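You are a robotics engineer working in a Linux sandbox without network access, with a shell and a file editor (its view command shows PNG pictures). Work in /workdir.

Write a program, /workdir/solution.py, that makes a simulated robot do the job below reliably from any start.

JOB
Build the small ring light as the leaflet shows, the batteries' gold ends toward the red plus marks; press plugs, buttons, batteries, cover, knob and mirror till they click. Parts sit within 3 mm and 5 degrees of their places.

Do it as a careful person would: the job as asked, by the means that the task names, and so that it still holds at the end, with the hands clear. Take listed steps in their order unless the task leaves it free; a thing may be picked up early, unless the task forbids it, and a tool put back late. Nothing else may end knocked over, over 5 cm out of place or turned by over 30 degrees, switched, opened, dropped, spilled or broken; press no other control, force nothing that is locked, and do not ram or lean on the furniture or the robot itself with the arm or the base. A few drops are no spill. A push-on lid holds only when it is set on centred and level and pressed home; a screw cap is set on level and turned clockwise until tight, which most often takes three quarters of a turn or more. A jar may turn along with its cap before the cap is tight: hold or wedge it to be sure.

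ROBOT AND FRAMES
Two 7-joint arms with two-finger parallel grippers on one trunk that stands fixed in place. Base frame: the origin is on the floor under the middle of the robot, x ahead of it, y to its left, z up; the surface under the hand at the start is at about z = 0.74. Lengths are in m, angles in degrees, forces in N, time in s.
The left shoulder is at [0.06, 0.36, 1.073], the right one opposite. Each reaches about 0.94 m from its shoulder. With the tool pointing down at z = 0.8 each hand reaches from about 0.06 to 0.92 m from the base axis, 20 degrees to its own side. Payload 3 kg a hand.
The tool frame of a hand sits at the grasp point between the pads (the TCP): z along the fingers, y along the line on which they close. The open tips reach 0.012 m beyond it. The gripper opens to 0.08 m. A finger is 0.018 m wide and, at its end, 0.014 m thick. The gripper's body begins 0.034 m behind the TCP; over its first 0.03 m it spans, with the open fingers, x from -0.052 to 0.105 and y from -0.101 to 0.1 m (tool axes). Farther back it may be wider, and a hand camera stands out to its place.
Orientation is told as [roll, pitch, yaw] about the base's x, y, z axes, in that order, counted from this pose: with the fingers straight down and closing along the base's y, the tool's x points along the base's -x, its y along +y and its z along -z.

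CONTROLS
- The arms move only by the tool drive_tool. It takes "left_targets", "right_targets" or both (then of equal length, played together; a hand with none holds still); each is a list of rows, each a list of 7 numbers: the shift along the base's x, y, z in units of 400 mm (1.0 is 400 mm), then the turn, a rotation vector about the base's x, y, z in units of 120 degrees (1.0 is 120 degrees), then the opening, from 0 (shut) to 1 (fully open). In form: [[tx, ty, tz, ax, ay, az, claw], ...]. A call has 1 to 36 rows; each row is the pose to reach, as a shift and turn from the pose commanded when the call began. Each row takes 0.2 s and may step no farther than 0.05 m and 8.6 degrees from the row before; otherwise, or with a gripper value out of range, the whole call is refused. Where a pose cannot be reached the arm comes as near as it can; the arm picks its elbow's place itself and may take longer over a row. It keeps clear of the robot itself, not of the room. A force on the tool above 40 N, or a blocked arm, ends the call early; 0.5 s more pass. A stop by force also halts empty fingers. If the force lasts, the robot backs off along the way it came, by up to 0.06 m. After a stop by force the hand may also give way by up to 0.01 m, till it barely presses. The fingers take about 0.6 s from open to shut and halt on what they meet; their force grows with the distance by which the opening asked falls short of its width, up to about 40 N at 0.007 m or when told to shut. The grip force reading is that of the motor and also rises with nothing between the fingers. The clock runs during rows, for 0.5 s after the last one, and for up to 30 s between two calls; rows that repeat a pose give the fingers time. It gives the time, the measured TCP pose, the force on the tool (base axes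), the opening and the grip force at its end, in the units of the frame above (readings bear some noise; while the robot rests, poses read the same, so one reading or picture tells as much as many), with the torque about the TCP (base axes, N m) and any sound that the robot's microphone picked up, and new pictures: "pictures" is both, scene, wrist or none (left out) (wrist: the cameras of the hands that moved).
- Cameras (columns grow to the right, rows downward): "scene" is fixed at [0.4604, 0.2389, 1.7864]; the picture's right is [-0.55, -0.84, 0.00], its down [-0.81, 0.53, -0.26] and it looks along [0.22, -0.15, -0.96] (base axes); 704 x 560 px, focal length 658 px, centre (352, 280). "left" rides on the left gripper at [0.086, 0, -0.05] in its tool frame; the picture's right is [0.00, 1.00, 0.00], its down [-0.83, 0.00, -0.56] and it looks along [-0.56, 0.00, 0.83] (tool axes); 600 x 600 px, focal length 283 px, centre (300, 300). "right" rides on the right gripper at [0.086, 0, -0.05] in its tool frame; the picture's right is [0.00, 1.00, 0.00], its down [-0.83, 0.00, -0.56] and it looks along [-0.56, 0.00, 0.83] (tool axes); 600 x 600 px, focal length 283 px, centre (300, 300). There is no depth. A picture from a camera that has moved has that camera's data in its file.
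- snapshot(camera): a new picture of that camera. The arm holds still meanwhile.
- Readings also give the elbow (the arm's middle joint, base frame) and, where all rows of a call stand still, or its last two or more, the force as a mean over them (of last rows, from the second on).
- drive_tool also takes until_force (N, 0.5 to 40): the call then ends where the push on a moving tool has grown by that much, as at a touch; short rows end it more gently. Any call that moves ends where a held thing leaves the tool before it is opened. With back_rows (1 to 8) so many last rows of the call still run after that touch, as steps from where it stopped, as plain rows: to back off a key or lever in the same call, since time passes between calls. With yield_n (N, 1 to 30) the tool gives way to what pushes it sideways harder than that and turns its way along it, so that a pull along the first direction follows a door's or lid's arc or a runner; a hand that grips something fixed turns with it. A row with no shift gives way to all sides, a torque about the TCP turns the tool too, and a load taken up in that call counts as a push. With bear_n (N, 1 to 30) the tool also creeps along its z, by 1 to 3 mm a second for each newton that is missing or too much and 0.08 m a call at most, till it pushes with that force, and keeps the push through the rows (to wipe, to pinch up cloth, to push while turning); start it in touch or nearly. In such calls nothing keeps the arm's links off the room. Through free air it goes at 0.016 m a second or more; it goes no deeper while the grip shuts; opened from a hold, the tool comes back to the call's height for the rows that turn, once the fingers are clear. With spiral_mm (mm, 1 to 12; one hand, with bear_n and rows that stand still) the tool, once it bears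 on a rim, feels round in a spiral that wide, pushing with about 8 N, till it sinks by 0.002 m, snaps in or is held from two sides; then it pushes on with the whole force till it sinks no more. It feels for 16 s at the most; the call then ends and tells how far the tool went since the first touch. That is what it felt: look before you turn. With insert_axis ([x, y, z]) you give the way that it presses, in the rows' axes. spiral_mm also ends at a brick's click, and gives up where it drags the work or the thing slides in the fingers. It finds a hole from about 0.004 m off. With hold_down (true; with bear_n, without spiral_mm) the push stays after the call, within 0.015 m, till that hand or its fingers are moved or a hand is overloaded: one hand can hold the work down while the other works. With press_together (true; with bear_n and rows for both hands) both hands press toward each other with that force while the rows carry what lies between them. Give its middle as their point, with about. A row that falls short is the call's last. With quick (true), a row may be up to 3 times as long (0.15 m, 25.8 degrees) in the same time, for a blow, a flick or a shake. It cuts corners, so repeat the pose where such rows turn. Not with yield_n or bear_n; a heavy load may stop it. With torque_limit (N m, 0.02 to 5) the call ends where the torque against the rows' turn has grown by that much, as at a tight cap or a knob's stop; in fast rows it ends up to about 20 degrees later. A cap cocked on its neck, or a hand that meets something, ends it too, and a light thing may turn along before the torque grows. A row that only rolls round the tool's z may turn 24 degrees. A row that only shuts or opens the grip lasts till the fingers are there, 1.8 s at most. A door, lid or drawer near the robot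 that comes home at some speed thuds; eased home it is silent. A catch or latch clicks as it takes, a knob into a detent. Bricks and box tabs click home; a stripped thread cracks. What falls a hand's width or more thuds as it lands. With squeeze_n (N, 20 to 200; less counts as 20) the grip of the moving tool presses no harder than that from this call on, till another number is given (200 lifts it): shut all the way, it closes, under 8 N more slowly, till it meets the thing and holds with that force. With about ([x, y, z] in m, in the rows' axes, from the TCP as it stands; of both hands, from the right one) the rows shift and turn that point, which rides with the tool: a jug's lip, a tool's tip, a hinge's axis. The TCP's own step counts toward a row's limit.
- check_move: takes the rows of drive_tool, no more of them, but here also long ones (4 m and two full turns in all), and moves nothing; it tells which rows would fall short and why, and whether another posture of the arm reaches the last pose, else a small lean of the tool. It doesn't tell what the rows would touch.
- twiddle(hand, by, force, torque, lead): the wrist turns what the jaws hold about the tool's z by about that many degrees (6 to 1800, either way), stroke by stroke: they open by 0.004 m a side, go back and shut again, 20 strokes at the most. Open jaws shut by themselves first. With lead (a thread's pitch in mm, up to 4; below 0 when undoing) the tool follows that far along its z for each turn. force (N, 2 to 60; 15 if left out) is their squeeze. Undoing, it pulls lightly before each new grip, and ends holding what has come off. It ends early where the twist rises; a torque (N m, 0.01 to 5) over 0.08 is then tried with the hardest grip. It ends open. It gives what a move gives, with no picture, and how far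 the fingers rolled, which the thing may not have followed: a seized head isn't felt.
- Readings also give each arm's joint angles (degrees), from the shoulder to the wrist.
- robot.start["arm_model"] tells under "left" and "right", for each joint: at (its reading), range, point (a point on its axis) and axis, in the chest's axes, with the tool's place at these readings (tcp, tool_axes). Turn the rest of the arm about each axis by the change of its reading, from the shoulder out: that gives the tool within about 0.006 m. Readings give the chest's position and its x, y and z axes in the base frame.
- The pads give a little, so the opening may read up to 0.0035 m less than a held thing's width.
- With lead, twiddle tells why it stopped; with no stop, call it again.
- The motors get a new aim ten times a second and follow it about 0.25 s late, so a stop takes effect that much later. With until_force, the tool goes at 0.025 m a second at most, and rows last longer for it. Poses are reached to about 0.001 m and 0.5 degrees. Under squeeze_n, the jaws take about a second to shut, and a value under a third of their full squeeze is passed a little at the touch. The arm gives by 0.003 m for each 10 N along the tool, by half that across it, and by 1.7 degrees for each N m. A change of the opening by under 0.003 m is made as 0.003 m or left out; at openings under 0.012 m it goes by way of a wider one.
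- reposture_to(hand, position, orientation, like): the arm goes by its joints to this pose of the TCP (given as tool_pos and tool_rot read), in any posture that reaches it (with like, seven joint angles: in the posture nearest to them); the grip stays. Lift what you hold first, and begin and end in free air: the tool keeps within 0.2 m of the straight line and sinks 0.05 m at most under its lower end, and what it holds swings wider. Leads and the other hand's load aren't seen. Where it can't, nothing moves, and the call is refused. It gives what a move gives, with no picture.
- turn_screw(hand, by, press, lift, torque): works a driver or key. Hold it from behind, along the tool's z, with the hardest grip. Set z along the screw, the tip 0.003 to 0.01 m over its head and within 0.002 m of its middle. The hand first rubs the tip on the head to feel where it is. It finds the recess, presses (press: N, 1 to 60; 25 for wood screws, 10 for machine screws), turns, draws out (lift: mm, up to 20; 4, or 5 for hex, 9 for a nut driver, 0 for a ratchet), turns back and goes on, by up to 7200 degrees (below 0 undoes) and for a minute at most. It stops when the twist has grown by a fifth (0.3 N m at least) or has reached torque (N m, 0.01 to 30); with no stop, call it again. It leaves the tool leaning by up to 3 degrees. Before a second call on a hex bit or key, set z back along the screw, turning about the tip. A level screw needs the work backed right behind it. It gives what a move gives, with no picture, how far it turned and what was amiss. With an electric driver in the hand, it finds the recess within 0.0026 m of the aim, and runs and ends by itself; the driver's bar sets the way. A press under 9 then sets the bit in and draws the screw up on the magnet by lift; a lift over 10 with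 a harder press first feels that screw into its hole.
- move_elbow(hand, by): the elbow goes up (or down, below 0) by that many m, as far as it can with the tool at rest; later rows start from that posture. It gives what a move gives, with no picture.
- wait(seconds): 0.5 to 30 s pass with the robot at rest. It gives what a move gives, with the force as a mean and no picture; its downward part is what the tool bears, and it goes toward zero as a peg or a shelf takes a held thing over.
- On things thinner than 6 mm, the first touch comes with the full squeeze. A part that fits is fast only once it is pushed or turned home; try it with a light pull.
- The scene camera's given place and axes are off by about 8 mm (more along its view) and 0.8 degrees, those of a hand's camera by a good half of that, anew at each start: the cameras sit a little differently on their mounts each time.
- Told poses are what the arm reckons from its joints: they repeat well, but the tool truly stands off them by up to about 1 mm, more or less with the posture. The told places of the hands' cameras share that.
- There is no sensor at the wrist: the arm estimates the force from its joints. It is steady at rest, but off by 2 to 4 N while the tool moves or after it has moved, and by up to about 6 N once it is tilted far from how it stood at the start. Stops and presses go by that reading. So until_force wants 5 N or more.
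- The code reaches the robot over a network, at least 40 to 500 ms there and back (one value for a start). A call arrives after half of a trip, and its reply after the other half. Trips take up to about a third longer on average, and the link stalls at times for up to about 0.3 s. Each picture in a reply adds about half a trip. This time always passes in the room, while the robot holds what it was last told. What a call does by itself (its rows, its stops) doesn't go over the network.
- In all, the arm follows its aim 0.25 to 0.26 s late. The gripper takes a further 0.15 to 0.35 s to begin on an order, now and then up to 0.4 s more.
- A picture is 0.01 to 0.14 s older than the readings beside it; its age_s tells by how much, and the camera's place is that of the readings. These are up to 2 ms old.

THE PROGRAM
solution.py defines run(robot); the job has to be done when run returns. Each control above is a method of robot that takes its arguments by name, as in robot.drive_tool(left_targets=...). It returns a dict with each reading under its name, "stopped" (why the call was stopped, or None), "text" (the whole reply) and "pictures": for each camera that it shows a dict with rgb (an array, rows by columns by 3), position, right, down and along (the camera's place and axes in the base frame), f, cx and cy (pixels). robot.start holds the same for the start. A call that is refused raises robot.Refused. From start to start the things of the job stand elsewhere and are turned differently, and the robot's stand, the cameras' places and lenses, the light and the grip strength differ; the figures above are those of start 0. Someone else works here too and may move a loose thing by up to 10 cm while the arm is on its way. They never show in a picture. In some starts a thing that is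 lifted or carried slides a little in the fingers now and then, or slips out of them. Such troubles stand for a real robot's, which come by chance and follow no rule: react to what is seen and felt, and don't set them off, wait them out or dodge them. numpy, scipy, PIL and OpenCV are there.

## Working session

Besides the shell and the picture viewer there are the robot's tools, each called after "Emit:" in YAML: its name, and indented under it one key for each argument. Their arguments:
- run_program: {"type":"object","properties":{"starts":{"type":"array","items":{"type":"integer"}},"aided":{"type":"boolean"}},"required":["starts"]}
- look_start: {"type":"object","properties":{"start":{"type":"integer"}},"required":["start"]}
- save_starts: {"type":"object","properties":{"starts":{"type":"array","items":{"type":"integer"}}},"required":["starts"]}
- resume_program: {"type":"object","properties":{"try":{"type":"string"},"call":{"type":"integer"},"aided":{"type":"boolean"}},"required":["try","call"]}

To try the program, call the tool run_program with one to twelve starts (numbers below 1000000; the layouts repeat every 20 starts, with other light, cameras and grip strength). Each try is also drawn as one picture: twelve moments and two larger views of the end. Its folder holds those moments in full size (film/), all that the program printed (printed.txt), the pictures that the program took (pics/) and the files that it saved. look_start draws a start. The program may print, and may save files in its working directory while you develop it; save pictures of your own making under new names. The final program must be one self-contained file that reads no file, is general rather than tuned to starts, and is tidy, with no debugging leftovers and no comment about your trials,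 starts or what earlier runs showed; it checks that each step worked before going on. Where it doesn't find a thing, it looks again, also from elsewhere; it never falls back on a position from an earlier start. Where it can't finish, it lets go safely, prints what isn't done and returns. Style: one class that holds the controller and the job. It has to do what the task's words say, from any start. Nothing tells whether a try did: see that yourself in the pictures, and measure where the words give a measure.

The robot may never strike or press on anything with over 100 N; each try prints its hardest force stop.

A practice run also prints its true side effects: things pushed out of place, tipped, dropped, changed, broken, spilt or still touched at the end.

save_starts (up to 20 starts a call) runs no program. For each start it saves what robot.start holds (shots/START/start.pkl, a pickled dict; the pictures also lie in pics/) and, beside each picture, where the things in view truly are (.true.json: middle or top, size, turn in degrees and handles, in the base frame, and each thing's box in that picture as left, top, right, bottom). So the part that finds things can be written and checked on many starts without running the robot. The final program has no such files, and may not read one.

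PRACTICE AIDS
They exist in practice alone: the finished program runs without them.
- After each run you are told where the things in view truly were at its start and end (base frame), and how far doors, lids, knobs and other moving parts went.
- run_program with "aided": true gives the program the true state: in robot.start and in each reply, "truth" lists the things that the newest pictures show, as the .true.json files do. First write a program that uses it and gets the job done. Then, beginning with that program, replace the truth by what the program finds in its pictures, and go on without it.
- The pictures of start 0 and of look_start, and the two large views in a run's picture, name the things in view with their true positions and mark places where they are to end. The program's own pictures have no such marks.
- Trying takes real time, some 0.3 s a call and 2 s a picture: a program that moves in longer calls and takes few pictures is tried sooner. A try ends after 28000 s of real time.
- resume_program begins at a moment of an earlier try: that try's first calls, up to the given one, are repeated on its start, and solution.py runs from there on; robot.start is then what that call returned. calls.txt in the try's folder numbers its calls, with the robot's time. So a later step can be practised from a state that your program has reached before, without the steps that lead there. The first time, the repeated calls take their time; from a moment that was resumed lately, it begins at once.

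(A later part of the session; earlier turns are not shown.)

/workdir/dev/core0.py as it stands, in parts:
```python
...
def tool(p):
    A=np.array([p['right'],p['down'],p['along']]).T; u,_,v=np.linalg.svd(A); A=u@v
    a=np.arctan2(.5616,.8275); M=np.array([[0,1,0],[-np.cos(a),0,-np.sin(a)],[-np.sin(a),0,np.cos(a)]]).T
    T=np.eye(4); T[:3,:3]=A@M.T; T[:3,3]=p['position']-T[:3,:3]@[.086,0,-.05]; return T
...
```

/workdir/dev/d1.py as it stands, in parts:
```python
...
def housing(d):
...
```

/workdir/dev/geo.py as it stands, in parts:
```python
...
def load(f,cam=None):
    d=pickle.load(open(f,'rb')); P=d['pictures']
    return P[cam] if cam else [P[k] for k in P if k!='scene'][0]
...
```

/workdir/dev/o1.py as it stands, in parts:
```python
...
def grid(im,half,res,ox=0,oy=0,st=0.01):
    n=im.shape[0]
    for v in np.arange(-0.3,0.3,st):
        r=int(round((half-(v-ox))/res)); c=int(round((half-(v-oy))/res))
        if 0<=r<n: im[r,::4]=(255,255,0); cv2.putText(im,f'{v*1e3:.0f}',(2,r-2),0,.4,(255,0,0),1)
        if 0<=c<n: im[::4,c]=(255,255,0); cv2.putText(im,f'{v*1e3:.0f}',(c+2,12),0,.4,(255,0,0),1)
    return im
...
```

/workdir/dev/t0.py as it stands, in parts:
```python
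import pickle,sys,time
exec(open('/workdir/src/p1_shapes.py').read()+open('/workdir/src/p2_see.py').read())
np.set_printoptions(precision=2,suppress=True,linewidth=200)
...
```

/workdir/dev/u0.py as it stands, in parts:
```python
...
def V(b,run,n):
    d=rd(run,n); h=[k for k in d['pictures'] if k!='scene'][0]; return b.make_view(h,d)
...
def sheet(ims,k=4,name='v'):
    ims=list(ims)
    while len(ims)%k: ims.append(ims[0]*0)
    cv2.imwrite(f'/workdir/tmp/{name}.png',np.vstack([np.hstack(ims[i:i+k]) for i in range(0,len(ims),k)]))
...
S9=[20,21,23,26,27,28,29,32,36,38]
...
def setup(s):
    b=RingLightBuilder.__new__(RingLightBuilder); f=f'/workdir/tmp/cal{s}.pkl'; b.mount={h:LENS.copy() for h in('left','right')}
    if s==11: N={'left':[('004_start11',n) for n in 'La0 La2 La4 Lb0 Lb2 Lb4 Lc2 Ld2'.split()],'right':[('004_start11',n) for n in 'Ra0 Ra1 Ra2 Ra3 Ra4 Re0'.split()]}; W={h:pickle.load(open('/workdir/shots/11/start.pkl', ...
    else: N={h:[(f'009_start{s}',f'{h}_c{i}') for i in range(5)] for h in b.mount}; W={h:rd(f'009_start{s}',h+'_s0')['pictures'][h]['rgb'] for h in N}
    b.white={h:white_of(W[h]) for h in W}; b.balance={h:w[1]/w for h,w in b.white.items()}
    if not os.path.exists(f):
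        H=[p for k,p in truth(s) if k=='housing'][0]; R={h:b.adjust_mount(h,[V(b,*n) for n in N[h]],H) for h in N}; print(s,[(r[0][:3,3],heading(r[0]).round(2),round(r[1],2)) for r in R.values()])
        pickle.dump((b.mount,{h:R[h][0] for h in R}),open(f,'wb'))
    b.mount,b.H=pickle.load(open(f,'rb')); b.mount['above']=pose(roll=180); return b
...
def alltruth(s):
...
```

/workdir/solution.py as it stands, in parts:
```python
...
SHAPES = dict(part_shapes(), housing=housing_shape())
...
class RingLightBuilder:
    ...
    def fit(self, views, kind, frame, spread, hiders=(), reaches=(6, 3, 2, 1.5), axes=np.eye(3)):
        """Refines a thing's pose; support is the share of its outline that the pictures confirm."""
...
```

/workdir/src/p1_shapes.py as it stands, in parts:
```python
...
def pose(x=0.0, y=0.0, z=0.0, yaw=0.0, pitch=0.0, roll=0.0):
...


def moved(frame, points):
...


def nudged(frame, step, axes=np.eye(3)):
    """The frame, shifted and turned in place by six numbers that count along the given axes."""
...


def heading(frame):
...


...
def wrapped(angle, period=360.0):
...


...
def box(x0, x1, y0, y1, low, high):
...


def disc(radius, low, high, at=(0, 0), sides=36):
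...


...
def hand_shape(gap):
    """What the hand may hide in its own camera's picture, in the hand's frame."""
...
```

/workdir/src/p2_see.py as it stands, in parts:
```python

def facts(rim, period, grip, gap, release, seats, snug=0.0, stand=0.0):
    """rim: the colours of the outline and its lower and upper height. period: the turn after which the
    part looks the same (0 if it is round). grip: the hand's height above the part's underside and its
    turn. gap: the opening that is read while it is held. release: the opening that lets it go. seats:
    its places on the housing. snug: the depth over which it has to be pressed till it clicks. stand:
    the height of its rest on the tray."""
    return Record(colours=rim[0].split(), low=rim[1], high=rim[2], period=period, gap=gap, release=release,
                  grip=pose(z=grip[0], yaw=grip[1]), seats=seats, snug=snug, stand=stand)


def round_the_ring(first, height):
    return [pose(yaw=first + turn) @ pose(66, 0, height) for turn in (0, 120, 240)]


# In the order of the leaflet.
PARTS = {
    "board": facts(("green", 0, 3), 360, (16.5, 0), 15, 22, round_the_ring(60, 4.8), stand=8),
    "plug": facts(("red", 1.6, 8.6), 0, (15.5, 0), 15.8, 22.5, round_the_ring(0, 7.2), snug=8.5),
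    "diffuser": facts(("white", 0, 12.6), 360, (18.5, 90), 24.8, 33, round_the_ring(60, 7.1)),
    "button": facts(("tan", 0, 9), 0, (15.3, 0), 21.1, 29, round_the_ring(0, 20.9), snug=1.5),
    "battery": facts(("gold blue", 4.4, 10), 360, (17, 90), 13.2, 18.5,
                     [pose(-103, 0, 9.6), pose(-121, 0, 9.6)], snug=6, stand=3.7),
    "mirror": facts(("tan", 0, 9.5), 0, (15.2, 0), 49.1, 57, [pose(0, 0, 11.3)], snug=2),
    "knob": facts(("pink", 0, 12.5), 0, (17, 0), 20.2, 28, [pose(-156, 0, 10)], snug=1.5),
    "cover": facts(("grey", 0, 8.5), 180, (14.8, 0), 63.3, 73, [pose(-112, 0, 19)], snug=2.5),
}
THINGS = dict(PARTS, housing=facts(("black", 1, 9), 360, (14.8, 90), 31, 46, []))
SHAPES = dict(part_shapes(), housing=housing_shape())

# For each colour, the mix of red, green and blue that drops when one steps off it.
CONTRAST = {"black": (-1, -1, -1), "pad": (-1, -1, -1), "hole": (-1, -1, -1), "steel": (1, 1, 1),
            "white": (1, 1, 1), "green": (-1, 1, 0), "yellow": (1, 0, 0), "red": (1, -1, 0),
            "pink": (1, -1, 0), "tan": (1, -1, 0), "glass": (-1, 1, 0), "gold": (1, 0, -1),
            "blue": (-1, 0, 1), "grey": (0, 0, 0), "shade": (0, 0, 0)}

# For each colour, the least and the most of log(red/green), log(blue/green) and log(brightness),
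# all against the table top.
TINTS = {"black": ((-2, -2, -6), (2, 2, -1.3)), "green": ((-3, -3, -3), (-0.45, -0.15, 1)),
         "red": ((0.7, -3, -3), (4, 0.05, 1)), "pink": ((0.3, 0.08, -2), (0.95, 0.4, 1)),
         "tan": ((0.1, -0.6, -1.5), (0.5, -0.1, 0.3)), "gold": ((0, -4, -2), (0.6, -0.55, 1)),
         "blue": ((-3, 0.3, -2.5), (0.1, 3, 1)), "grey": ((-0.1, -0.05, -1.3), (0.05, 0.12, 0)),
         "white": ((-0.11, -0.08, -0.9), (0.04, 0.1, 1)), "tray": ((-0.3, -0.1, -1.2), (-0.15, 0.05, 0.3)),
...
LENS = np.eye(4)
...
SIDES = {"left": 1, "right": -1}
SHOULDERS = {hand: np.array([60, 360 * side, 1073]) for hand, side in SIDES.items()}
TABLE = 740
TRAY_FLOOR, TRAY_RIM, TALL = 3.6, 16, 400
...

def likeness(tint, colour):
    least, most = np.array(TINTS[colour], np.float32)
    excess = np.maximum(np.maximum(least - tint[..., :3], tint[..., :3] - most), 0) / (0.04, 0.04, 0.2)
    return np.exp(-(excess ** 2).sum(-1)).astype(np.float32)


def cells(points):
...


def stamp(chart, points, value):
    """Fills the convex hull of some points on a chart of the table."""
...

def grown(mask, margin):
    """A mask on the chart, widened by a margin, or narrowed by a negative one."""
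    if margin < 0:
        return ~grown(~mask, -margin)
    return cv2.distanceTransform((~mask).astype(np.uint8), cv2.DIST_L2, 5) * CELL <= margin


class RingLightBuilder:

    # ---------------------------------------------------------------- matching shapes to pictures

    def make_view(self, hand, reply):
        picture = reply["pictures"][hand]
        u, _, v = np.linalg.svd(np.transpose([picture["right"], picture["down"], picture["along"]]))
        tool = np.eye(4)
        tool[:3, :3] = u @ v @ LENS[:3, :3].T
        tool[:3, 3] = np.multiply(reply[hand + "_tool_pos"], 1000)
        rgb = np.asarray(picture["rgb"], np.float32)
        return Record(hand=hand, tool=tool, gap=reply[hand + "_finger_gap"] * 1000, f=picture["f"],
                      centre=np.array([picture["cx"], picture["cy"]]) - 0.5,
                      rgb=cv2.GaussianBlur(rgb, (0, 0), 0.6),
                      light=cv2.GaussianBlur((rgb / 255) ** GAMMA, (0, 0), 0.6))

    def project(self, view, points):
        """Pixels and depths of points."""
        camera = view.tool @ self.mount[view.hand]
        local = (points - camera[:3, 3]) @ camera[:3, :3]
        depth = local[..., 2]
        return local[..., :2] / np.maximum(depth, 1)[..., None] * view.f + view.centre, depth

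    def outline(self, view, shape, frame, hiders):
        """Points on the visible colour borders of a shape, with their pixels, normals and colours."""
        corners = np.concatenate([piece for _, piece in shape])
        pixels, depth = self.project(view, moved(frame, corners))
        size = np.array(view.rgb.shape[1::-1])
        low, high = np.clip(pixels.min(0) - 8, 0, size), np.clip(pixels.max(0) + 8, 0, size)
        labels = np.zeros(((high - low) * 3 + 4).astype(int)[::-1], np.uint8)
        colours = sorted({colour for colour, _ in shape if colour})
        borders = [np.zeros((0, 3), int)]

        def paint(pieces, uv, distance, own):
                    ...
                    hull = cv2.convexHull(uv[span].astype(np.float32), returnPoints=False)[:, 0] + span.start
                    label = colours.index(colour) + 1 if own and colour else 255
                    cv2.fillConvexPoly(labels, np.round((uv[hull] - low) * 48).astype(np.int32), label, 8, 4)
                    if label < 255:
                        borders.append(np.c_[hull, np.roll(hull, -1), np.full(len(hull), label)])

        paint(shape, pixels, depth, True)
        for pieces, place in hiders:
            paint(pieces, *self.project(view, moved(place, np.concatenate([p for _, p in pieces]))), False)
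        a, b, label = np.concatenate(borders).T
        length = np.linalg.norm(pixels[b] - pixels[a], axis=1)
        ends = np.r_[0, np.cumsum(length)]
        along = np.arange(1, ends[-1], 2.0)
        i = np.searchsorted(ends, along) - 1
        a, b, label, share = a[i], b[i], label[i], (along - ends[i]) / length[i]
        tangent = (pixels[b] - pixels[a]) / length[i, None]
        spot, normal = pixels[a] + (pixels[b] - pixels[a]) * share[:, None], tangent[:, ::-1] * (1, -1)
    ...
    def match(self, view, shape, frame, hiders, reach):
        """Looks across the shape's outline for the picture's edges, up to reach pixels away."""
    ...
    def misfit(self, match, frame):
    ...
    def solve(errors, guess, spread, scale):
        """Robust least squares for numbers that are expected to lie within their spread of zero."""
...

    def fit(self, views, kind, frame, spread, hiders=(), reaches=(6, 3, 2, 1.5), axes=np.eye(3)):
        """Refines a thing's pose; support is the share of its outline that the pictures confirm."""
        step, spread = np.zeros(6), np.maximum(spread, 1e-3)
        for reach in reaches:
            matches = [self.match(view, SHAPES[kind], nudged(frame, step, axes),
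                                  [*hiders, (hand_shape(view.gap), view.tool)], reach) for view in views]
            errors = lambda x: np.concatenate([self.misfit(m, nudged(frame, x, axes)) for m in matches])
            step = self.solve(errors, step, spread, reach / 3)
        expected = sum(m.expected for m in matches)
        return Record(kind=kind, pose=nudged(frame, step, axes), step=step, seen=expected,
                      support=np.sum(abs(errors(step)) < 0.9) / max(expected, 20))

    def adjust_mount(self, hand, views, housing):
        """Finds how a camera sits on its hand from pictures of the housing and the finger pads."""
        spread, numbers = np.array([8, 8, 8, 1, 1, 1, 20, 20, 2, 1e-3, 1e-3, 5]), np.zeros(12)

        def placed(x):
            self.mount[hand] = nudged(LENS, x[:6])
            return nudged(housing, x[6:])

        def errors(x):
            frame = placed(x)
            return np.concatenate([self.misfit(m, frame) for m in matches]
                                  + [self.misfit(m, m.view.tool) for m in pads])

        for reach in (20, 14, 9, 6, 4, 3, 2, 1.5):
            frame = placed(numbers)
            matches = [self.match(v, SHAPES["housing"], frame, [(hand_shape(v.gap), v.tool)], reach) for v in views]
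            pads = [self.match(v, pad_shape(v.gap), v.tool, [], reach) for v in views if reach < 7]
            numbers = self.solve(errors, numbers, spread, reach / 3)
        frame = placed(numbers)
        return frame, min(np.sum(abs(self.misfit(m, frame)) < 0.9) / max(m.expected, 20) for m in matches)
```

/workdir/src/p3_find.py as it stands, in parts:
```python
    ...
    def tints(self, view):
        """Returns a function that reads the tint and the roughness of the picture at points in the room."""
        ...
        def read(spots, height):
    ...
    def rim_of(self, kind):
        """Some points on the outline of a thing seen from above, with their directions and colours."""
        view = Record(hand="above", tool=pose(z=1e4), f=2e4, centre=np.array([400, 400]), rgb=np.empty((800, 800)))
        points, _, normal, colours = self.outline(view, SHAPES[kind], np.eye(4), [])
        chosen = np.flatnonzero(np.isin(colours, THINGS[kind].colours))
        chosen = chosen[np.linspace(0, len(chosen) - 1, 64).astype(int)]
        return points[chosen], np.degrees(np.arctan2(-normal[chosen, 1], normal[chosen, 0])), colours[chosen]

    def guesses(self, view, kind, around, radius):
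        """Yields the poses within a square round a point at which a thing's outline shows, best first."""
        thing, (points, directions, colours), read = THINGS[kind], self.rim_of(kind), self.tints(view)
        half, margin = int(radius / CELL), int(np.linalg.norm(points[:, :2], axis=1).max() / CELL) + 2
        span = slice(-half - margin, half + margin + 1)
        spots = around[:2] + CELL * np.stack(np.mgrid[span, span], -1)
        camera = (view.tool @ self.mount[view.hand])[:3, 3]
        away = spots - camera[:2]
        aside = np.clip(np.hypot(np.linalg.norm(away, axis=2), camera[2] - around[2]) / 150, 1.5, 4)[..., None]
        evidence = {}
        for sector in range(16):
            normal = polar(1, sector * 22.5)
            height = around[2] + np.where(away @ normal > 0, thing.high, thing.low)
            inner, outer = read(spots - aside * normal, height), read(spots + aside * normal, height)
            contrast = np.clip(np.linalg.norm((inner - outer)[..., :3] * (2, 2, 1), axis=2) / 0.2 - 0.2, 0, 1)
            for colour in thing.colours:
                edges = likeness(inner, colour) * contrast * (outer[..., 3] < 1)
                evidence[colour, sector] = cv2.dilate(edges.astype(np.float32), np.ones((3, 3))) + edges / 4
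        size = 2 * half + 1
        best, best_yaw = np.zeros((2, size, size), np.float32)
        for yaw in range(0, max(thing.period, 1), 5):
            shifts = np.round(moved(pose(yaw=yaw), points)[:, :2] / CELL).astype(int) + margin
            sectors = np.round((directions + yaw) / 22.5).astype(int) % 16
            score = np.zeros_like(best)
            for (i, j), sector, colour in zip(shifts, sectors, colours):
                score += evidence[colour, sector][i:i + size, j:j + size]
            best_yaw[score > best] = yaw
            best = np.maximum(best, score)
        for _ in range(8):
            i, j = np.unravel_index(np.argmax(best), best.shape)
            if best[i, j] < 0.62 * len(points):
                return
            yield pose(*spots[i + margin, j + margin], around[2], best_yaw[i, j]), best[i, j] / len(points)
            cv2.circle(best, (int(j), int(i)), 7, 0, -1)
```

```bash
cd /workdir/dev; cat > u10.py <<'E'
exec(open('u0.py').read())
ims=[]
for s in (20,23,28,38):
    b=setup(s); done=set()
    for k,P in alltruth(s)[::-1]:
        if k not in('battery','cover') or k in done: continue
        done.add(k)
        h='left' if k=='battery' else 'right'
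        v=V(b,f'009_start{s}',f'{h}_s1'); r=b.fit([v],k,P,np.array([4,4,1,0,0,4]),reaches=(4,2.5,1.5)); print(s,k,r.step,r.support)
        m=b.match(v,SHAPES[k],r.pose,[],2.5); q=m.pixels; lo=q.min(0)-8; hi=q.max(0)+8; kk=380/max(hi-lo); M=np.array([[kk,0,-lo[0]*kk],[0,kk,-lo[1]*kk]])
        im=cv2.warpAffine(v.rgb[...,::-1].astype('B'),M,(380,380),flags=cv2.INTER_CUBIC)
        for u in (q-lo)*kk: cv2.circle(im,(int(u[0]),int(u[1])),2,(0,0,255),-1)
        for u in (b.outline(v,SHAPES[k],r.pose,[])[1]-lo)*kk: cv2.circle(im,(int(u[0]),int(u[1])),1,(0,255,255),-1)
        ims.append(im[::-1,::-1])
sheet(ims,4)
E
python u10.py
```

```text
20 cover [-0.94 -0.85 -0.66  0.   -0.    0.02] 0.8372093023255814
20 battery [-0.25  0.08 -0.06  0.   -0.    1.63] 0.5949367088607594
23 cover [ 1.19 -0.22 -0.5   0.    0.    0.09] 0.504
23 battery [ 0.28  1.2   0.06 -0.   -0.   -1.64] 0.6527777777777778
28 battery [ 0.54  0.92 -0.09 -0.    0.   -0.41] 0.632183908045977
38 cover [ 1.08 -0.13 -0.44  0.    0.   -0.11] 0.4830508474576271
38 battery [-0.08 -0.15 -0.03  0.    0.   -0.66] 0.6153846153846154
```

View /workdir/tmp/v.png

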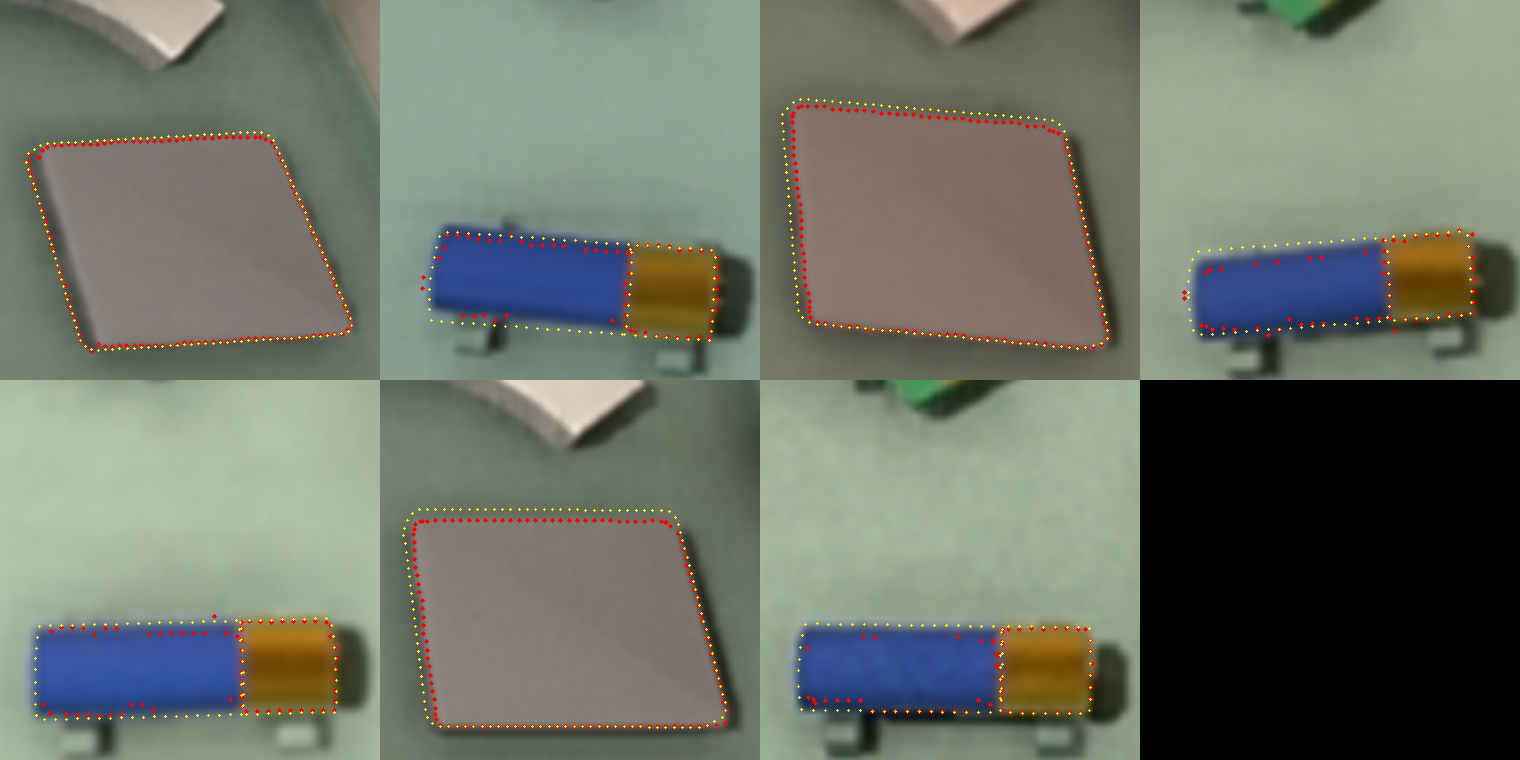

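```bash
cd /workdir; python - <<'E'
s=open('/workdir/src/p2_see.py').read()
a=s.index('def facts'); b=s.index('SHAPES = dict')
s=s[:a]+'''def round_the_ring(first, height):
    return [pose(yaw=first + turn) @ pose(66, 0, height) for turn in (0, 120, 240)]


def facts(colours, low, high, period, grip, gap, release, seats=(), turn=360, snug=0, stand=0):
    """What is known about a kind of thing.

    colours, low, high: the colours of its outline, and the heights of its near and far edges
    period: the turn after which it looks the same, 0 if it is round
    grip: the hand's frame while it holds the thing; gap: the opening that is read then
    release: the opening that lets it go in its seat
    seats: its places on the housing; turn: the step between the ways it may be put there
    snug: the depth over which it has to be pressed till it clicks
    stand: the height of its rest on the tray
    """
    return Record(**locals())


PARTS = {  # in the order of the leaflet
    "board": facts(["green"], 0, 3, 360, pose(z=16.5), 15, 22, round_the_ring(60, 4.8), stand=8),
    "plug": facts(["red"], 1.6, 8.6, 0, pose(z=15.5), 15.8, 22.5, round_the_ring(0, 7.2), 180, 8.5),
    "diffuser": facts(["white"], 0, 12.6, 360, pose(z=18.5, yaw=90), 24.8, 33, round_the_ring(60, 7.1)),
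    "button": facts(["tan"], 0, 9, 0, pose(z=15.3), 21.1, 29, round_the_ring(0, 20.9), 30, 1.5),
    "battery": facts(["gold", "blue"], 4.4, 10, 360, pose(z=17, yaw=90), 13.2, 18.5,
                     [pose(-103, 0, 9.6), pose(-121, 0, 9.6)], snug=6, stand=3.7),
    "mirror": facts(["tan"], 0, 9.5, 0, pose(z=15.2), 49.1, 57, [pose(0, 0, 11.3)], 30, 2),
    "knob": facts(["pink"], 0, 12.5, 0, pose(z=17), 20.2, 28, [pose(-156, 0, 10)], 180, 1.5),
    "cover": facts(["grey"], 0, 8.5, 180, pose(z=14.8), 63.3, 73, [pose(-112, 0, 19)], 180, 2.5),
}
THINGS = dict(PARTS, housing=facts(["black"], 1, 9, 360, pose(66, 0, 14.8, 90), 31, 44))
'''+s[b:]
a=s.index('TABLE = 740'); b=s.index('def likeness')
s=s[:a]+'''TABLE, TRAY_FLOOR, TRAY_RIM = 740, 3.6, 16
CARRY = 62  # the height above the table at which a hand travels
REACH = 780  # how far from its shoulder a level hand works well

# Charts of the table are arrays with one entry for each point of this grid.
CELL = 2
GRID = np.stack(np.mgrid[200:1200:CELL, -800:800:CELL], -1).astype(float)


'''+s[b:]
a=s.index('def grown'); b=s.index('class RingLight')
s=s[:a]+'''def depth_in(mask):
    """How far each point of a chart lies inside a mask."""
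    return cv2.distanceTransform(mask.astype(np.uint8), cv2.DIST_L2, 5) * CELL


def corners_of(shape):
    return np.concatenate([piece for _, piece in shape])


def hand_points(gap):
    """Points on the underside of the fingers and of the gripper's body, in the hand's frame."""
    tips = [(x, side * (gap / 2 + y), z) for side in (1, -1) for x in (-9, -3, 3, 9)
            for y, z in ((1, -12), (5, -12), (10, -12), (14, -12), (22, 15))]
    body = [(x, y, 34) for x in np.linspace(-105, 52, 12) for y in np.linspace(-101, 101, 15)]
    return np.array(tips + body)


'''+s[b:]
s=s.replace('corners = np.concatenate([piece for _, piece in shape])','corners = corners_of(shape)').replace('moved(place, np.concatenate([p for _, p in pieces]))','moved(place, corners_of(pieces))')
s=s.replace('''class RingLightBuilder:
''','''class RingLightBuilder:
    """Drives the robot and does the job. A step that goes amiss raises RuntimeError and is tried anew."""

    def __init__(self, robot):
        self.robot, self.reply = robot, robot.start
        self.aim = {hand: self.measured(hand) for hand in SIDES}
        self.opening = {hand: self.gap(hand) for hand in SIDES}
        self.mount = {"left": LENS, "right": LENS, "above": pose(roll=180)}
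        self.white = {}
        self.table = TABLE
        self.ground = np.full(GRID.shape[:2], -1, np.float32)  # the height of free, flat ground, else -1
        self.fixed = np.zeros(GRID.shape[:2], np.float32)  # the height of tray rims and of the leaflet
        self.housing = None
        self.seats = [Record(kind=kind, pose=seat, filled=False) for kind in PARTS for seat in PARTS[kind].seats]
        self.loose = []
        self.held = None
        self.last_seen = {}
''')
a=s.index('    def fit(self'); b=s.index('    def adjust_mount')
s=s[:a]+'''    def shape_of(self, kind):
        """The model of a thing; that of the housing comes with the parts that are in it."""
        shape = list(SHAPES[kind])
        for seat in self.seats:
            if kind == "housing" and seat.filled:
                exact = seat.kind in ("button", "mirror", "knob")
                shape += [(colour if exact else None, moved(seat.pose, piece)) for colour, piece in SHAPES[seat.kind]]
        return shape

    def fit(self, views, kind, frame, spread, reaches, hiders=(), axes=np.eye(3), step=np.zeros(6)):
        """Refines a thing's pose; support is the share of its outline that the pictures confirm."""
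        shape = self.shape_of(kind)
        spread = np.maximum(np.multiply(spread, (1, 1, 1, 1, 1, THINGS[kind].period > 0)), 1e-3)
        for reach in reaches:
            matches = [self.match(view, shape, nudged(frame, step, axes),
                                  [*hiders, (hand_shape(view.gap), view.tool)], reach) for view in views]
            errors = lambda x: np.concatenate([self.misfit(m, nudged(frame, x, axes)) for m in matches])
            step = self.solve(errors, step, spread, reach / 3)
        support = np.sum(abs(errors(step)) < 0.9) / max(sum(m.expected for m in matches), 30)
        return Record(kind=kind, pose=nudged(frame, step, axes), step=step, support=support)

    def refit(self, views, kind, frame, wide, narrow, starts=(np.zeros(6),), **options):
        """Fits a thing that may have shifted; where it clearly has not, its known pose keeps its weight."""
        best = None
        for start in starts:
            trial = self.fit(views, kind, frame, wide, (10, 6, 3.5, 2, 1.5), step=np.array(start, float), **options)
            if best is None or trial.support > best.support + 0.03:
                best = trial
            if best.support > 0.75:
                break
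        shifted = abs(best.step) > 2.5 * np.maximum(narrow, (0, 0, 0.6, 1, 1, 0.6))
        spread = np.where(shifted, wide, narrow)
        return self.fit(views, kind, frame, spread, (3, 2, 1.5), step=best.step * (spread > 0.5), **options)

'''+s[b:]
open('/workdir/src/p2_see.py','w').write(s)

s=open('/workdir/src/p3_find.py').read()
a=s.index('        chosen = np.flatnonzero'); b=s.index('    def guesses')
s=s[:a]+'''        on_rim = np.isin(colours, THINGS[kind].colours)
        points, normal, colours = points[on_rim], normal[on_rim] * (1, -1), colours[on_rim]
        lever = np.c_[normal, (points[:, 0] * normal[:, 1] - points[:, 1] * normal[:, 0]) * (THINGS[kind].period > 0)]
        weight = np.cumsum(np.sum(lever @ np.linalg.pinv(lever.T @ lever) * lever, 1))  # ends and corners tell most
        chosen = np.searchsorted(weight, (np.arange(64) + 0.5) / 64 * weight[-1])
        return points[chosen], np.degrees(np.arctan2(normal[chosen, 1], normal[chosen, 0])), colours[chosen]

'''+s[b:]
s=s.replace('''np.ones((3, 3))) + edges / 4''','''np.ones((3, 3))) * 0.8 + edges * 0.2''').replace('0.62 * len(points)','0.45 * len(points)')
s+='''
    def find(self, view, kind, around, radius, known=()):
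        """The things of a kind that a picture shows round a point, apart from known ones; best first."""
        found = []
        for guess, score in self.guesses(view, kind, around, radius):
            if any(self.covers(other, guess[:3, 3]) for other in [*known, *found]):
                continue
            thing = self.fit([view], kind, guess, (4, 4, 3, 0, 0, 4), (4, 2.5, 1.5))
            thing.merit = score + thing.support
            if thing.merit > 1.3 and (score > 0.72 or kind == "housing"):
                found.append(thing)
        return sorted(found, key=lambda thing: -thing.merit)

    @staticmethod
    def covers(thing, point):
        spot = tuple(moved(np.linalg.inv(thing.pose), point)[:2])
        return any(cv2.pointPolygonTest(cv2.convexHull(piece[:, :2].astype(np.float32)), spot, True) > -4
                   for _, piece in SHAPES[thing.kind])

    def note_parts(self, view, kinds, around, radius):
        """Adds the loose parts that a picture shows round a point to those that are known."""
        for kind in kinds:
            missing = len(self.open_seats(kind)) - sum(part.kind == kind for part in self.loose)
            seated = [Record(kind=kind, pose=self.housing @ seat.pose) for seat in self.seats
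                      if seat.filled and seat.kind == kind]
            if missing > 0:
                middle = np.r_[around[:2], self.table + TRAY_FLOOR + PARTS[kind].stand / 2]
                found = self.find(view, kind, middle, radius, self.loose + seated)
                self.loose += [part for part in found if self.fixed[cells(part.pose[:3, 3])] <= TRAY_RIM][:missing]

    def chart_table(self, views):
        """Charts the free table top, the trays, and whatever stands behind them."""
        plain, green = np.zeros((2, *GRID.shape[:2]), bool)
        for view in views:
            read = self.tints(view)
            tint = read(GRID, self.table)
            plain |= depth_in((likeness(tint, "table") > 0.5) & (tint[..., 3] < 0.05)) > 2
            tint = read(GRID, self.table + TRAY_FLOOR)
            green |= likeness(tint, "tray") > 0.5
        trays, taken = [], np.zeros(plain.shape, np.uint8)
        count, labels, stats, middles = cv2.connectedComponentsWithStats((depth_in(green) > 3).astype(np.uint8))
        for label in range(1, count):
            spots = GRID[labels == label].astype(np.float32)
            middle, size, turn = cv2.minAreaRect(spots)
            if min(size) > 150 and np.linalg.norm(middle - self.housing[:2, 3]) < 500:
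                trays.append([cv2.boxPoints((middle, np.add(size, extra), turn)) for extra in (8, -16)])
                stamp(taken, cv2.boxPoints((middle, np.add(size, 40), turn)), 1)
        under = np.zeros_like(taken)
        stamp(under, moved(self.housing, np.r_[disc(104, 0, 0), box(-197, 0, -60, 60, 0, 0)]), 1)
        _, labels = cv2.connectedComponents((depth_in(plain | (taken | under > 0)) > 10).astype(np.uint8))
        top = depth_in(labels != labels[cells(self.housing[:3, 3])]) <= 10
        behind = np.maximum.accumulate(top) & ~np.maximum.accumulate(top[::-1])[::-1]
        self.fixed = 3 * depth_in(behind)  # the leaflet leans back
        self.ground = np.where(top, 0, -1).astype(np.float32)
        for outer, inner in trays:
            stamp(self.fixed, outer, TRAY_RIM)
            stamp(self.fixed, inner, TRAY_FLOOR)
            stamp(self.ground, outer, -1)
        self.ground[(self.fixed == np.float32(TRAY_FLOOR)) & green] = TRAY_FLOOR
'''
open('/workdir/src/p3_find.py','w').write(s)
E
cd dev; python - <<'E'
s=open('u0.py').read()
s=s.replace("b=RingLightBuilder.__new__(RingLightBuilder);","b=RingLightBuilder(Record(start=pickle.load(open(f'/workdir/shots/{s%20}/start.pkl','rb'))));")
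open('u0.py','w').write(s)
E
cat > ../src/p4_move.py <<'E'

    # ---------------------------------------------------------------- moving

    def measured(self, hand):
        return pose(*np.multiply(self.reply[hand + "_tool_pos"], 1000), *self.reply[hand + "_tool_rot"][::-1])

    def gap(self, hand):
        return self.reply[hand + "_finger_gap"] * 1000

    def force(self, hand):
        return np.array(self.reply[hand + "_ft_force"])

    def open_seats(self, kind=None):
        return [seat for seat in self.seats if not seat.filled and kind in (None, seat.kind)]
E
cat > u11.py <<'E'
exec(open('u0.py').read())
ims=[]
for s in S9[int(sys.argv[1])::2]:
    b=setup(s); T=alltruth(s); b.housing=b.H['left']; t0=time.time()
    b.chart_table([V(b,f'009_start{s}',f'{h}_{n}') for h in SIDES for n in('s0','s1','c0','c4')]); t1=time.time()
    for h in SIDES:
        v=V(b,f'009_start{s}',f'{h}_s1'); b.note_parts(v,PARTS,v.tool[:3,3]+(100,40*SIDES[h],0),190)
    im=np.zeros((*GRID.shape[:2],3),np.uint8); im[b.ground==0]=(200,200,200); im[b.ground>0]=(100,200,100); im[b.fixed>4]=(0,0,120); im[b.fixed>50]=(0,0,250)
    for k,P in T: 
        for _,p in SHAPES[k]: stamp(im,moved(P,p),(255,0,0))
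    o=[]
    for p in b.loose:
        d=min([(np.hypot(*(p.pose-P)[:2,3]),abs(wrapped(heading(p.pose)-heading(P),THINGS[k].period or 1e-3))) for k,P in T if k==p.kind]+[(99,0)]); o.append(f'{p.kind[:3]} {d[0]:.0f}/{d[1]:.0f} {p.merit:.2f}')
    print(s,len(b.loose),round(t1-t0,1),round(time.time()-t1,1),' '.join(o))
    ims.append(cv2.resize(im[::-1,::-1],None,fx=.5,fy=.5,interpolation=3))
sheet(ims,5,'w'+sys.argv[1])
E
export OMP_NUM_THREADS=1; python u11.py 0 > ../tmp/a0 & python u11.py 1 > ../tmp/a1; wait; cat ../tmp/a0 ../tmp/a1; python -c "
import cv2,numpy as np
cv2.imwrite('../tmp/v.png',np.vstack([cv2.imread(f'../tmp/w{i}.png') for i in (0,1)]))"
```

```text
20 17 2.1 5.9 boa 1/0 1.67 boa 9/8 1.47 boa 9/7 1.40 plu 1/0 1.86 plu 1/0 1.82 plu 1/0 1.79 bat 0/1 1.48 bat 5/1 1.43 kno 1/0 1.83 dif 3/1 1.93 dif 3/1 1.92 dif 3/1 1.89 but 1/0 1.90 but 2/0 1.85 but 2/0 1.78 mir 1/0 1.90 cov 2/0 1.93
23 17 2.0 6.6 boa 2/0 1.58 boa 5/0 1.49 boa 5/0 1.43 plu 0/0 1.85 plu 0/0 1.82 plu 0/0 1.62 bat 1/2 1.51 bat 6/4 1.48 kno 0/0 1.81 dif 1/0 1.90 dif 2/0 1.89 dif 2/0 1.84 but 1/0 1.92 but 1/0 1.81 but 0/0 1.81 mir 0/0 1.93 cov 4/0 1.90
27 17 1.9 6.3 boa 2/2 1.67 boa 7/7 1.47 boa 7/7 1.44 plu 1/0 1.82 plu 1/0 1.81 plu 1/0 1.78 bat 5/1 1.48 bat 3/1 1.43 kno 1/0 1.64 dif 2/0 1.92 dif 2/0 1.86 dif 2/0 1.83 but 1/0 1.86 but 1/0 1.82 but 1/0 1.77 mir 2/0 1.91 cov 3/1 1.51
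29 17 1.8 6.8 boa 1/1 1.64 boa 3/0 1.53 boa 2/1 1.52 plu 2/0 1.89 plu 1/0 1.83 plu 2/0 1.72 bat 1/1 1.47 bat 5/1 1.36 kno 2/0 1.84 dif 1/0 1.91 dif 2/0 1.88 dif 2/1 1.84 but 2/0 1.84 but 1/0 1.81 but 2/0 1.81 mir 1/0 1.79 cov 1/1 1.74
36 17 2.3 7.8 boa 2/0 1.68 boa 8/7 1.46 boa 6/2 1.36 plu 1/0 1.87 plu 1/0 1.86 plu 1/0 1.81 bat 2/2 1.52 bat 6/0 1.40 kno 1/0 1.81 dif 1/0 1.88 dif 3/0 1.85 dif 3/0 1.79 but 1/0 1.78 but 1/0 1.78 but 1/0 1.76 mir 1/0 1.89 cov 3/0 1.97
21 17 2.4 6.8 boa 1/0 1.68 boa 2/0 1.56 boa 3/0 1.47 plu 0/0 1.79 plu 1/0 1.79 plu 0/0 1.76 bat 1/0 1.58 bat 5/0 1.48 kno 0/0 1.82 dif 2/1 1.92 dif 3/1 1.89 dif 2/1 1.86 but 1/0 1.86 but 1/0 1.81 but 1/0 1.78 mir 1/0 1.91 cov 3/1 1.53
26 17 1.7 7.3 boa 1/1 1.74 boa 4/1 1.58 boa 8/8 1.35 plu 0/0 1.85 plu 0/0 1.81 plu 0/0 1.80 bat 3/0 1.59 bat 4/1 1.36 kno 1/0 1.80 dif 1/1 1.87 dif 2/1 1.84 dif 2/1 1.81 but 2/0 1.81 but 2/0 1.81 but 2/0 1.73 mir 2/0 1.68 cov 4/0 1.78
28 17 1.6 6.3 boa 1/0 1.66 boa 3/0 1.52 boa 4/0 1.44 plu 1/0 1.84 plu 1/0 1.83 plu 1/0 1.79 bat 5/3 1.51 bat 1/1 1.45 kno 0/0 1.97 dif 2/0 1.86 dif 2/0 1.84 dif 3/0 1.81 but 0/0 1.89 but 1/0 1.82 but 1/0 1.74 mir 1/0 1.74 cov 99/0 1.64
32 17 1.8 6.8 boa 6/1 1.64 boa 4/2 1.53 boa 5/2 1.48 plu 1/0 1.84 plu 1/0 1.83 plu 0/0 1.80 bat 1/2 1.61 bat 4/1 1.47 kno 1/0 1.91 dif 2/1 1.88 dif 3/1 1.84 dif 2/1 1.82 but 1/0 1.84 but 1/0 1.82 but 1/0 1.71 mir 1/0 1.76 cov 2/1 1.56
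38 17 1.9 8.0 boa 3/0 1.56 boa 4/1 1.54 boa 7/0 1.51 plu 1/0 1.90 plu 1/0 1.89 plu 0/0 1.69 bat 1/1 1.56 bat 3/2 1.50 kno 1/0 1.94 dif 1/0 1.88 dif 1/0 1.82 dif 2/0 1.80 but 1/0 1.84 but 1/0 1.83 but 1/0 1.81 mir 1/0 1.96 cov 3/0 1.64
```

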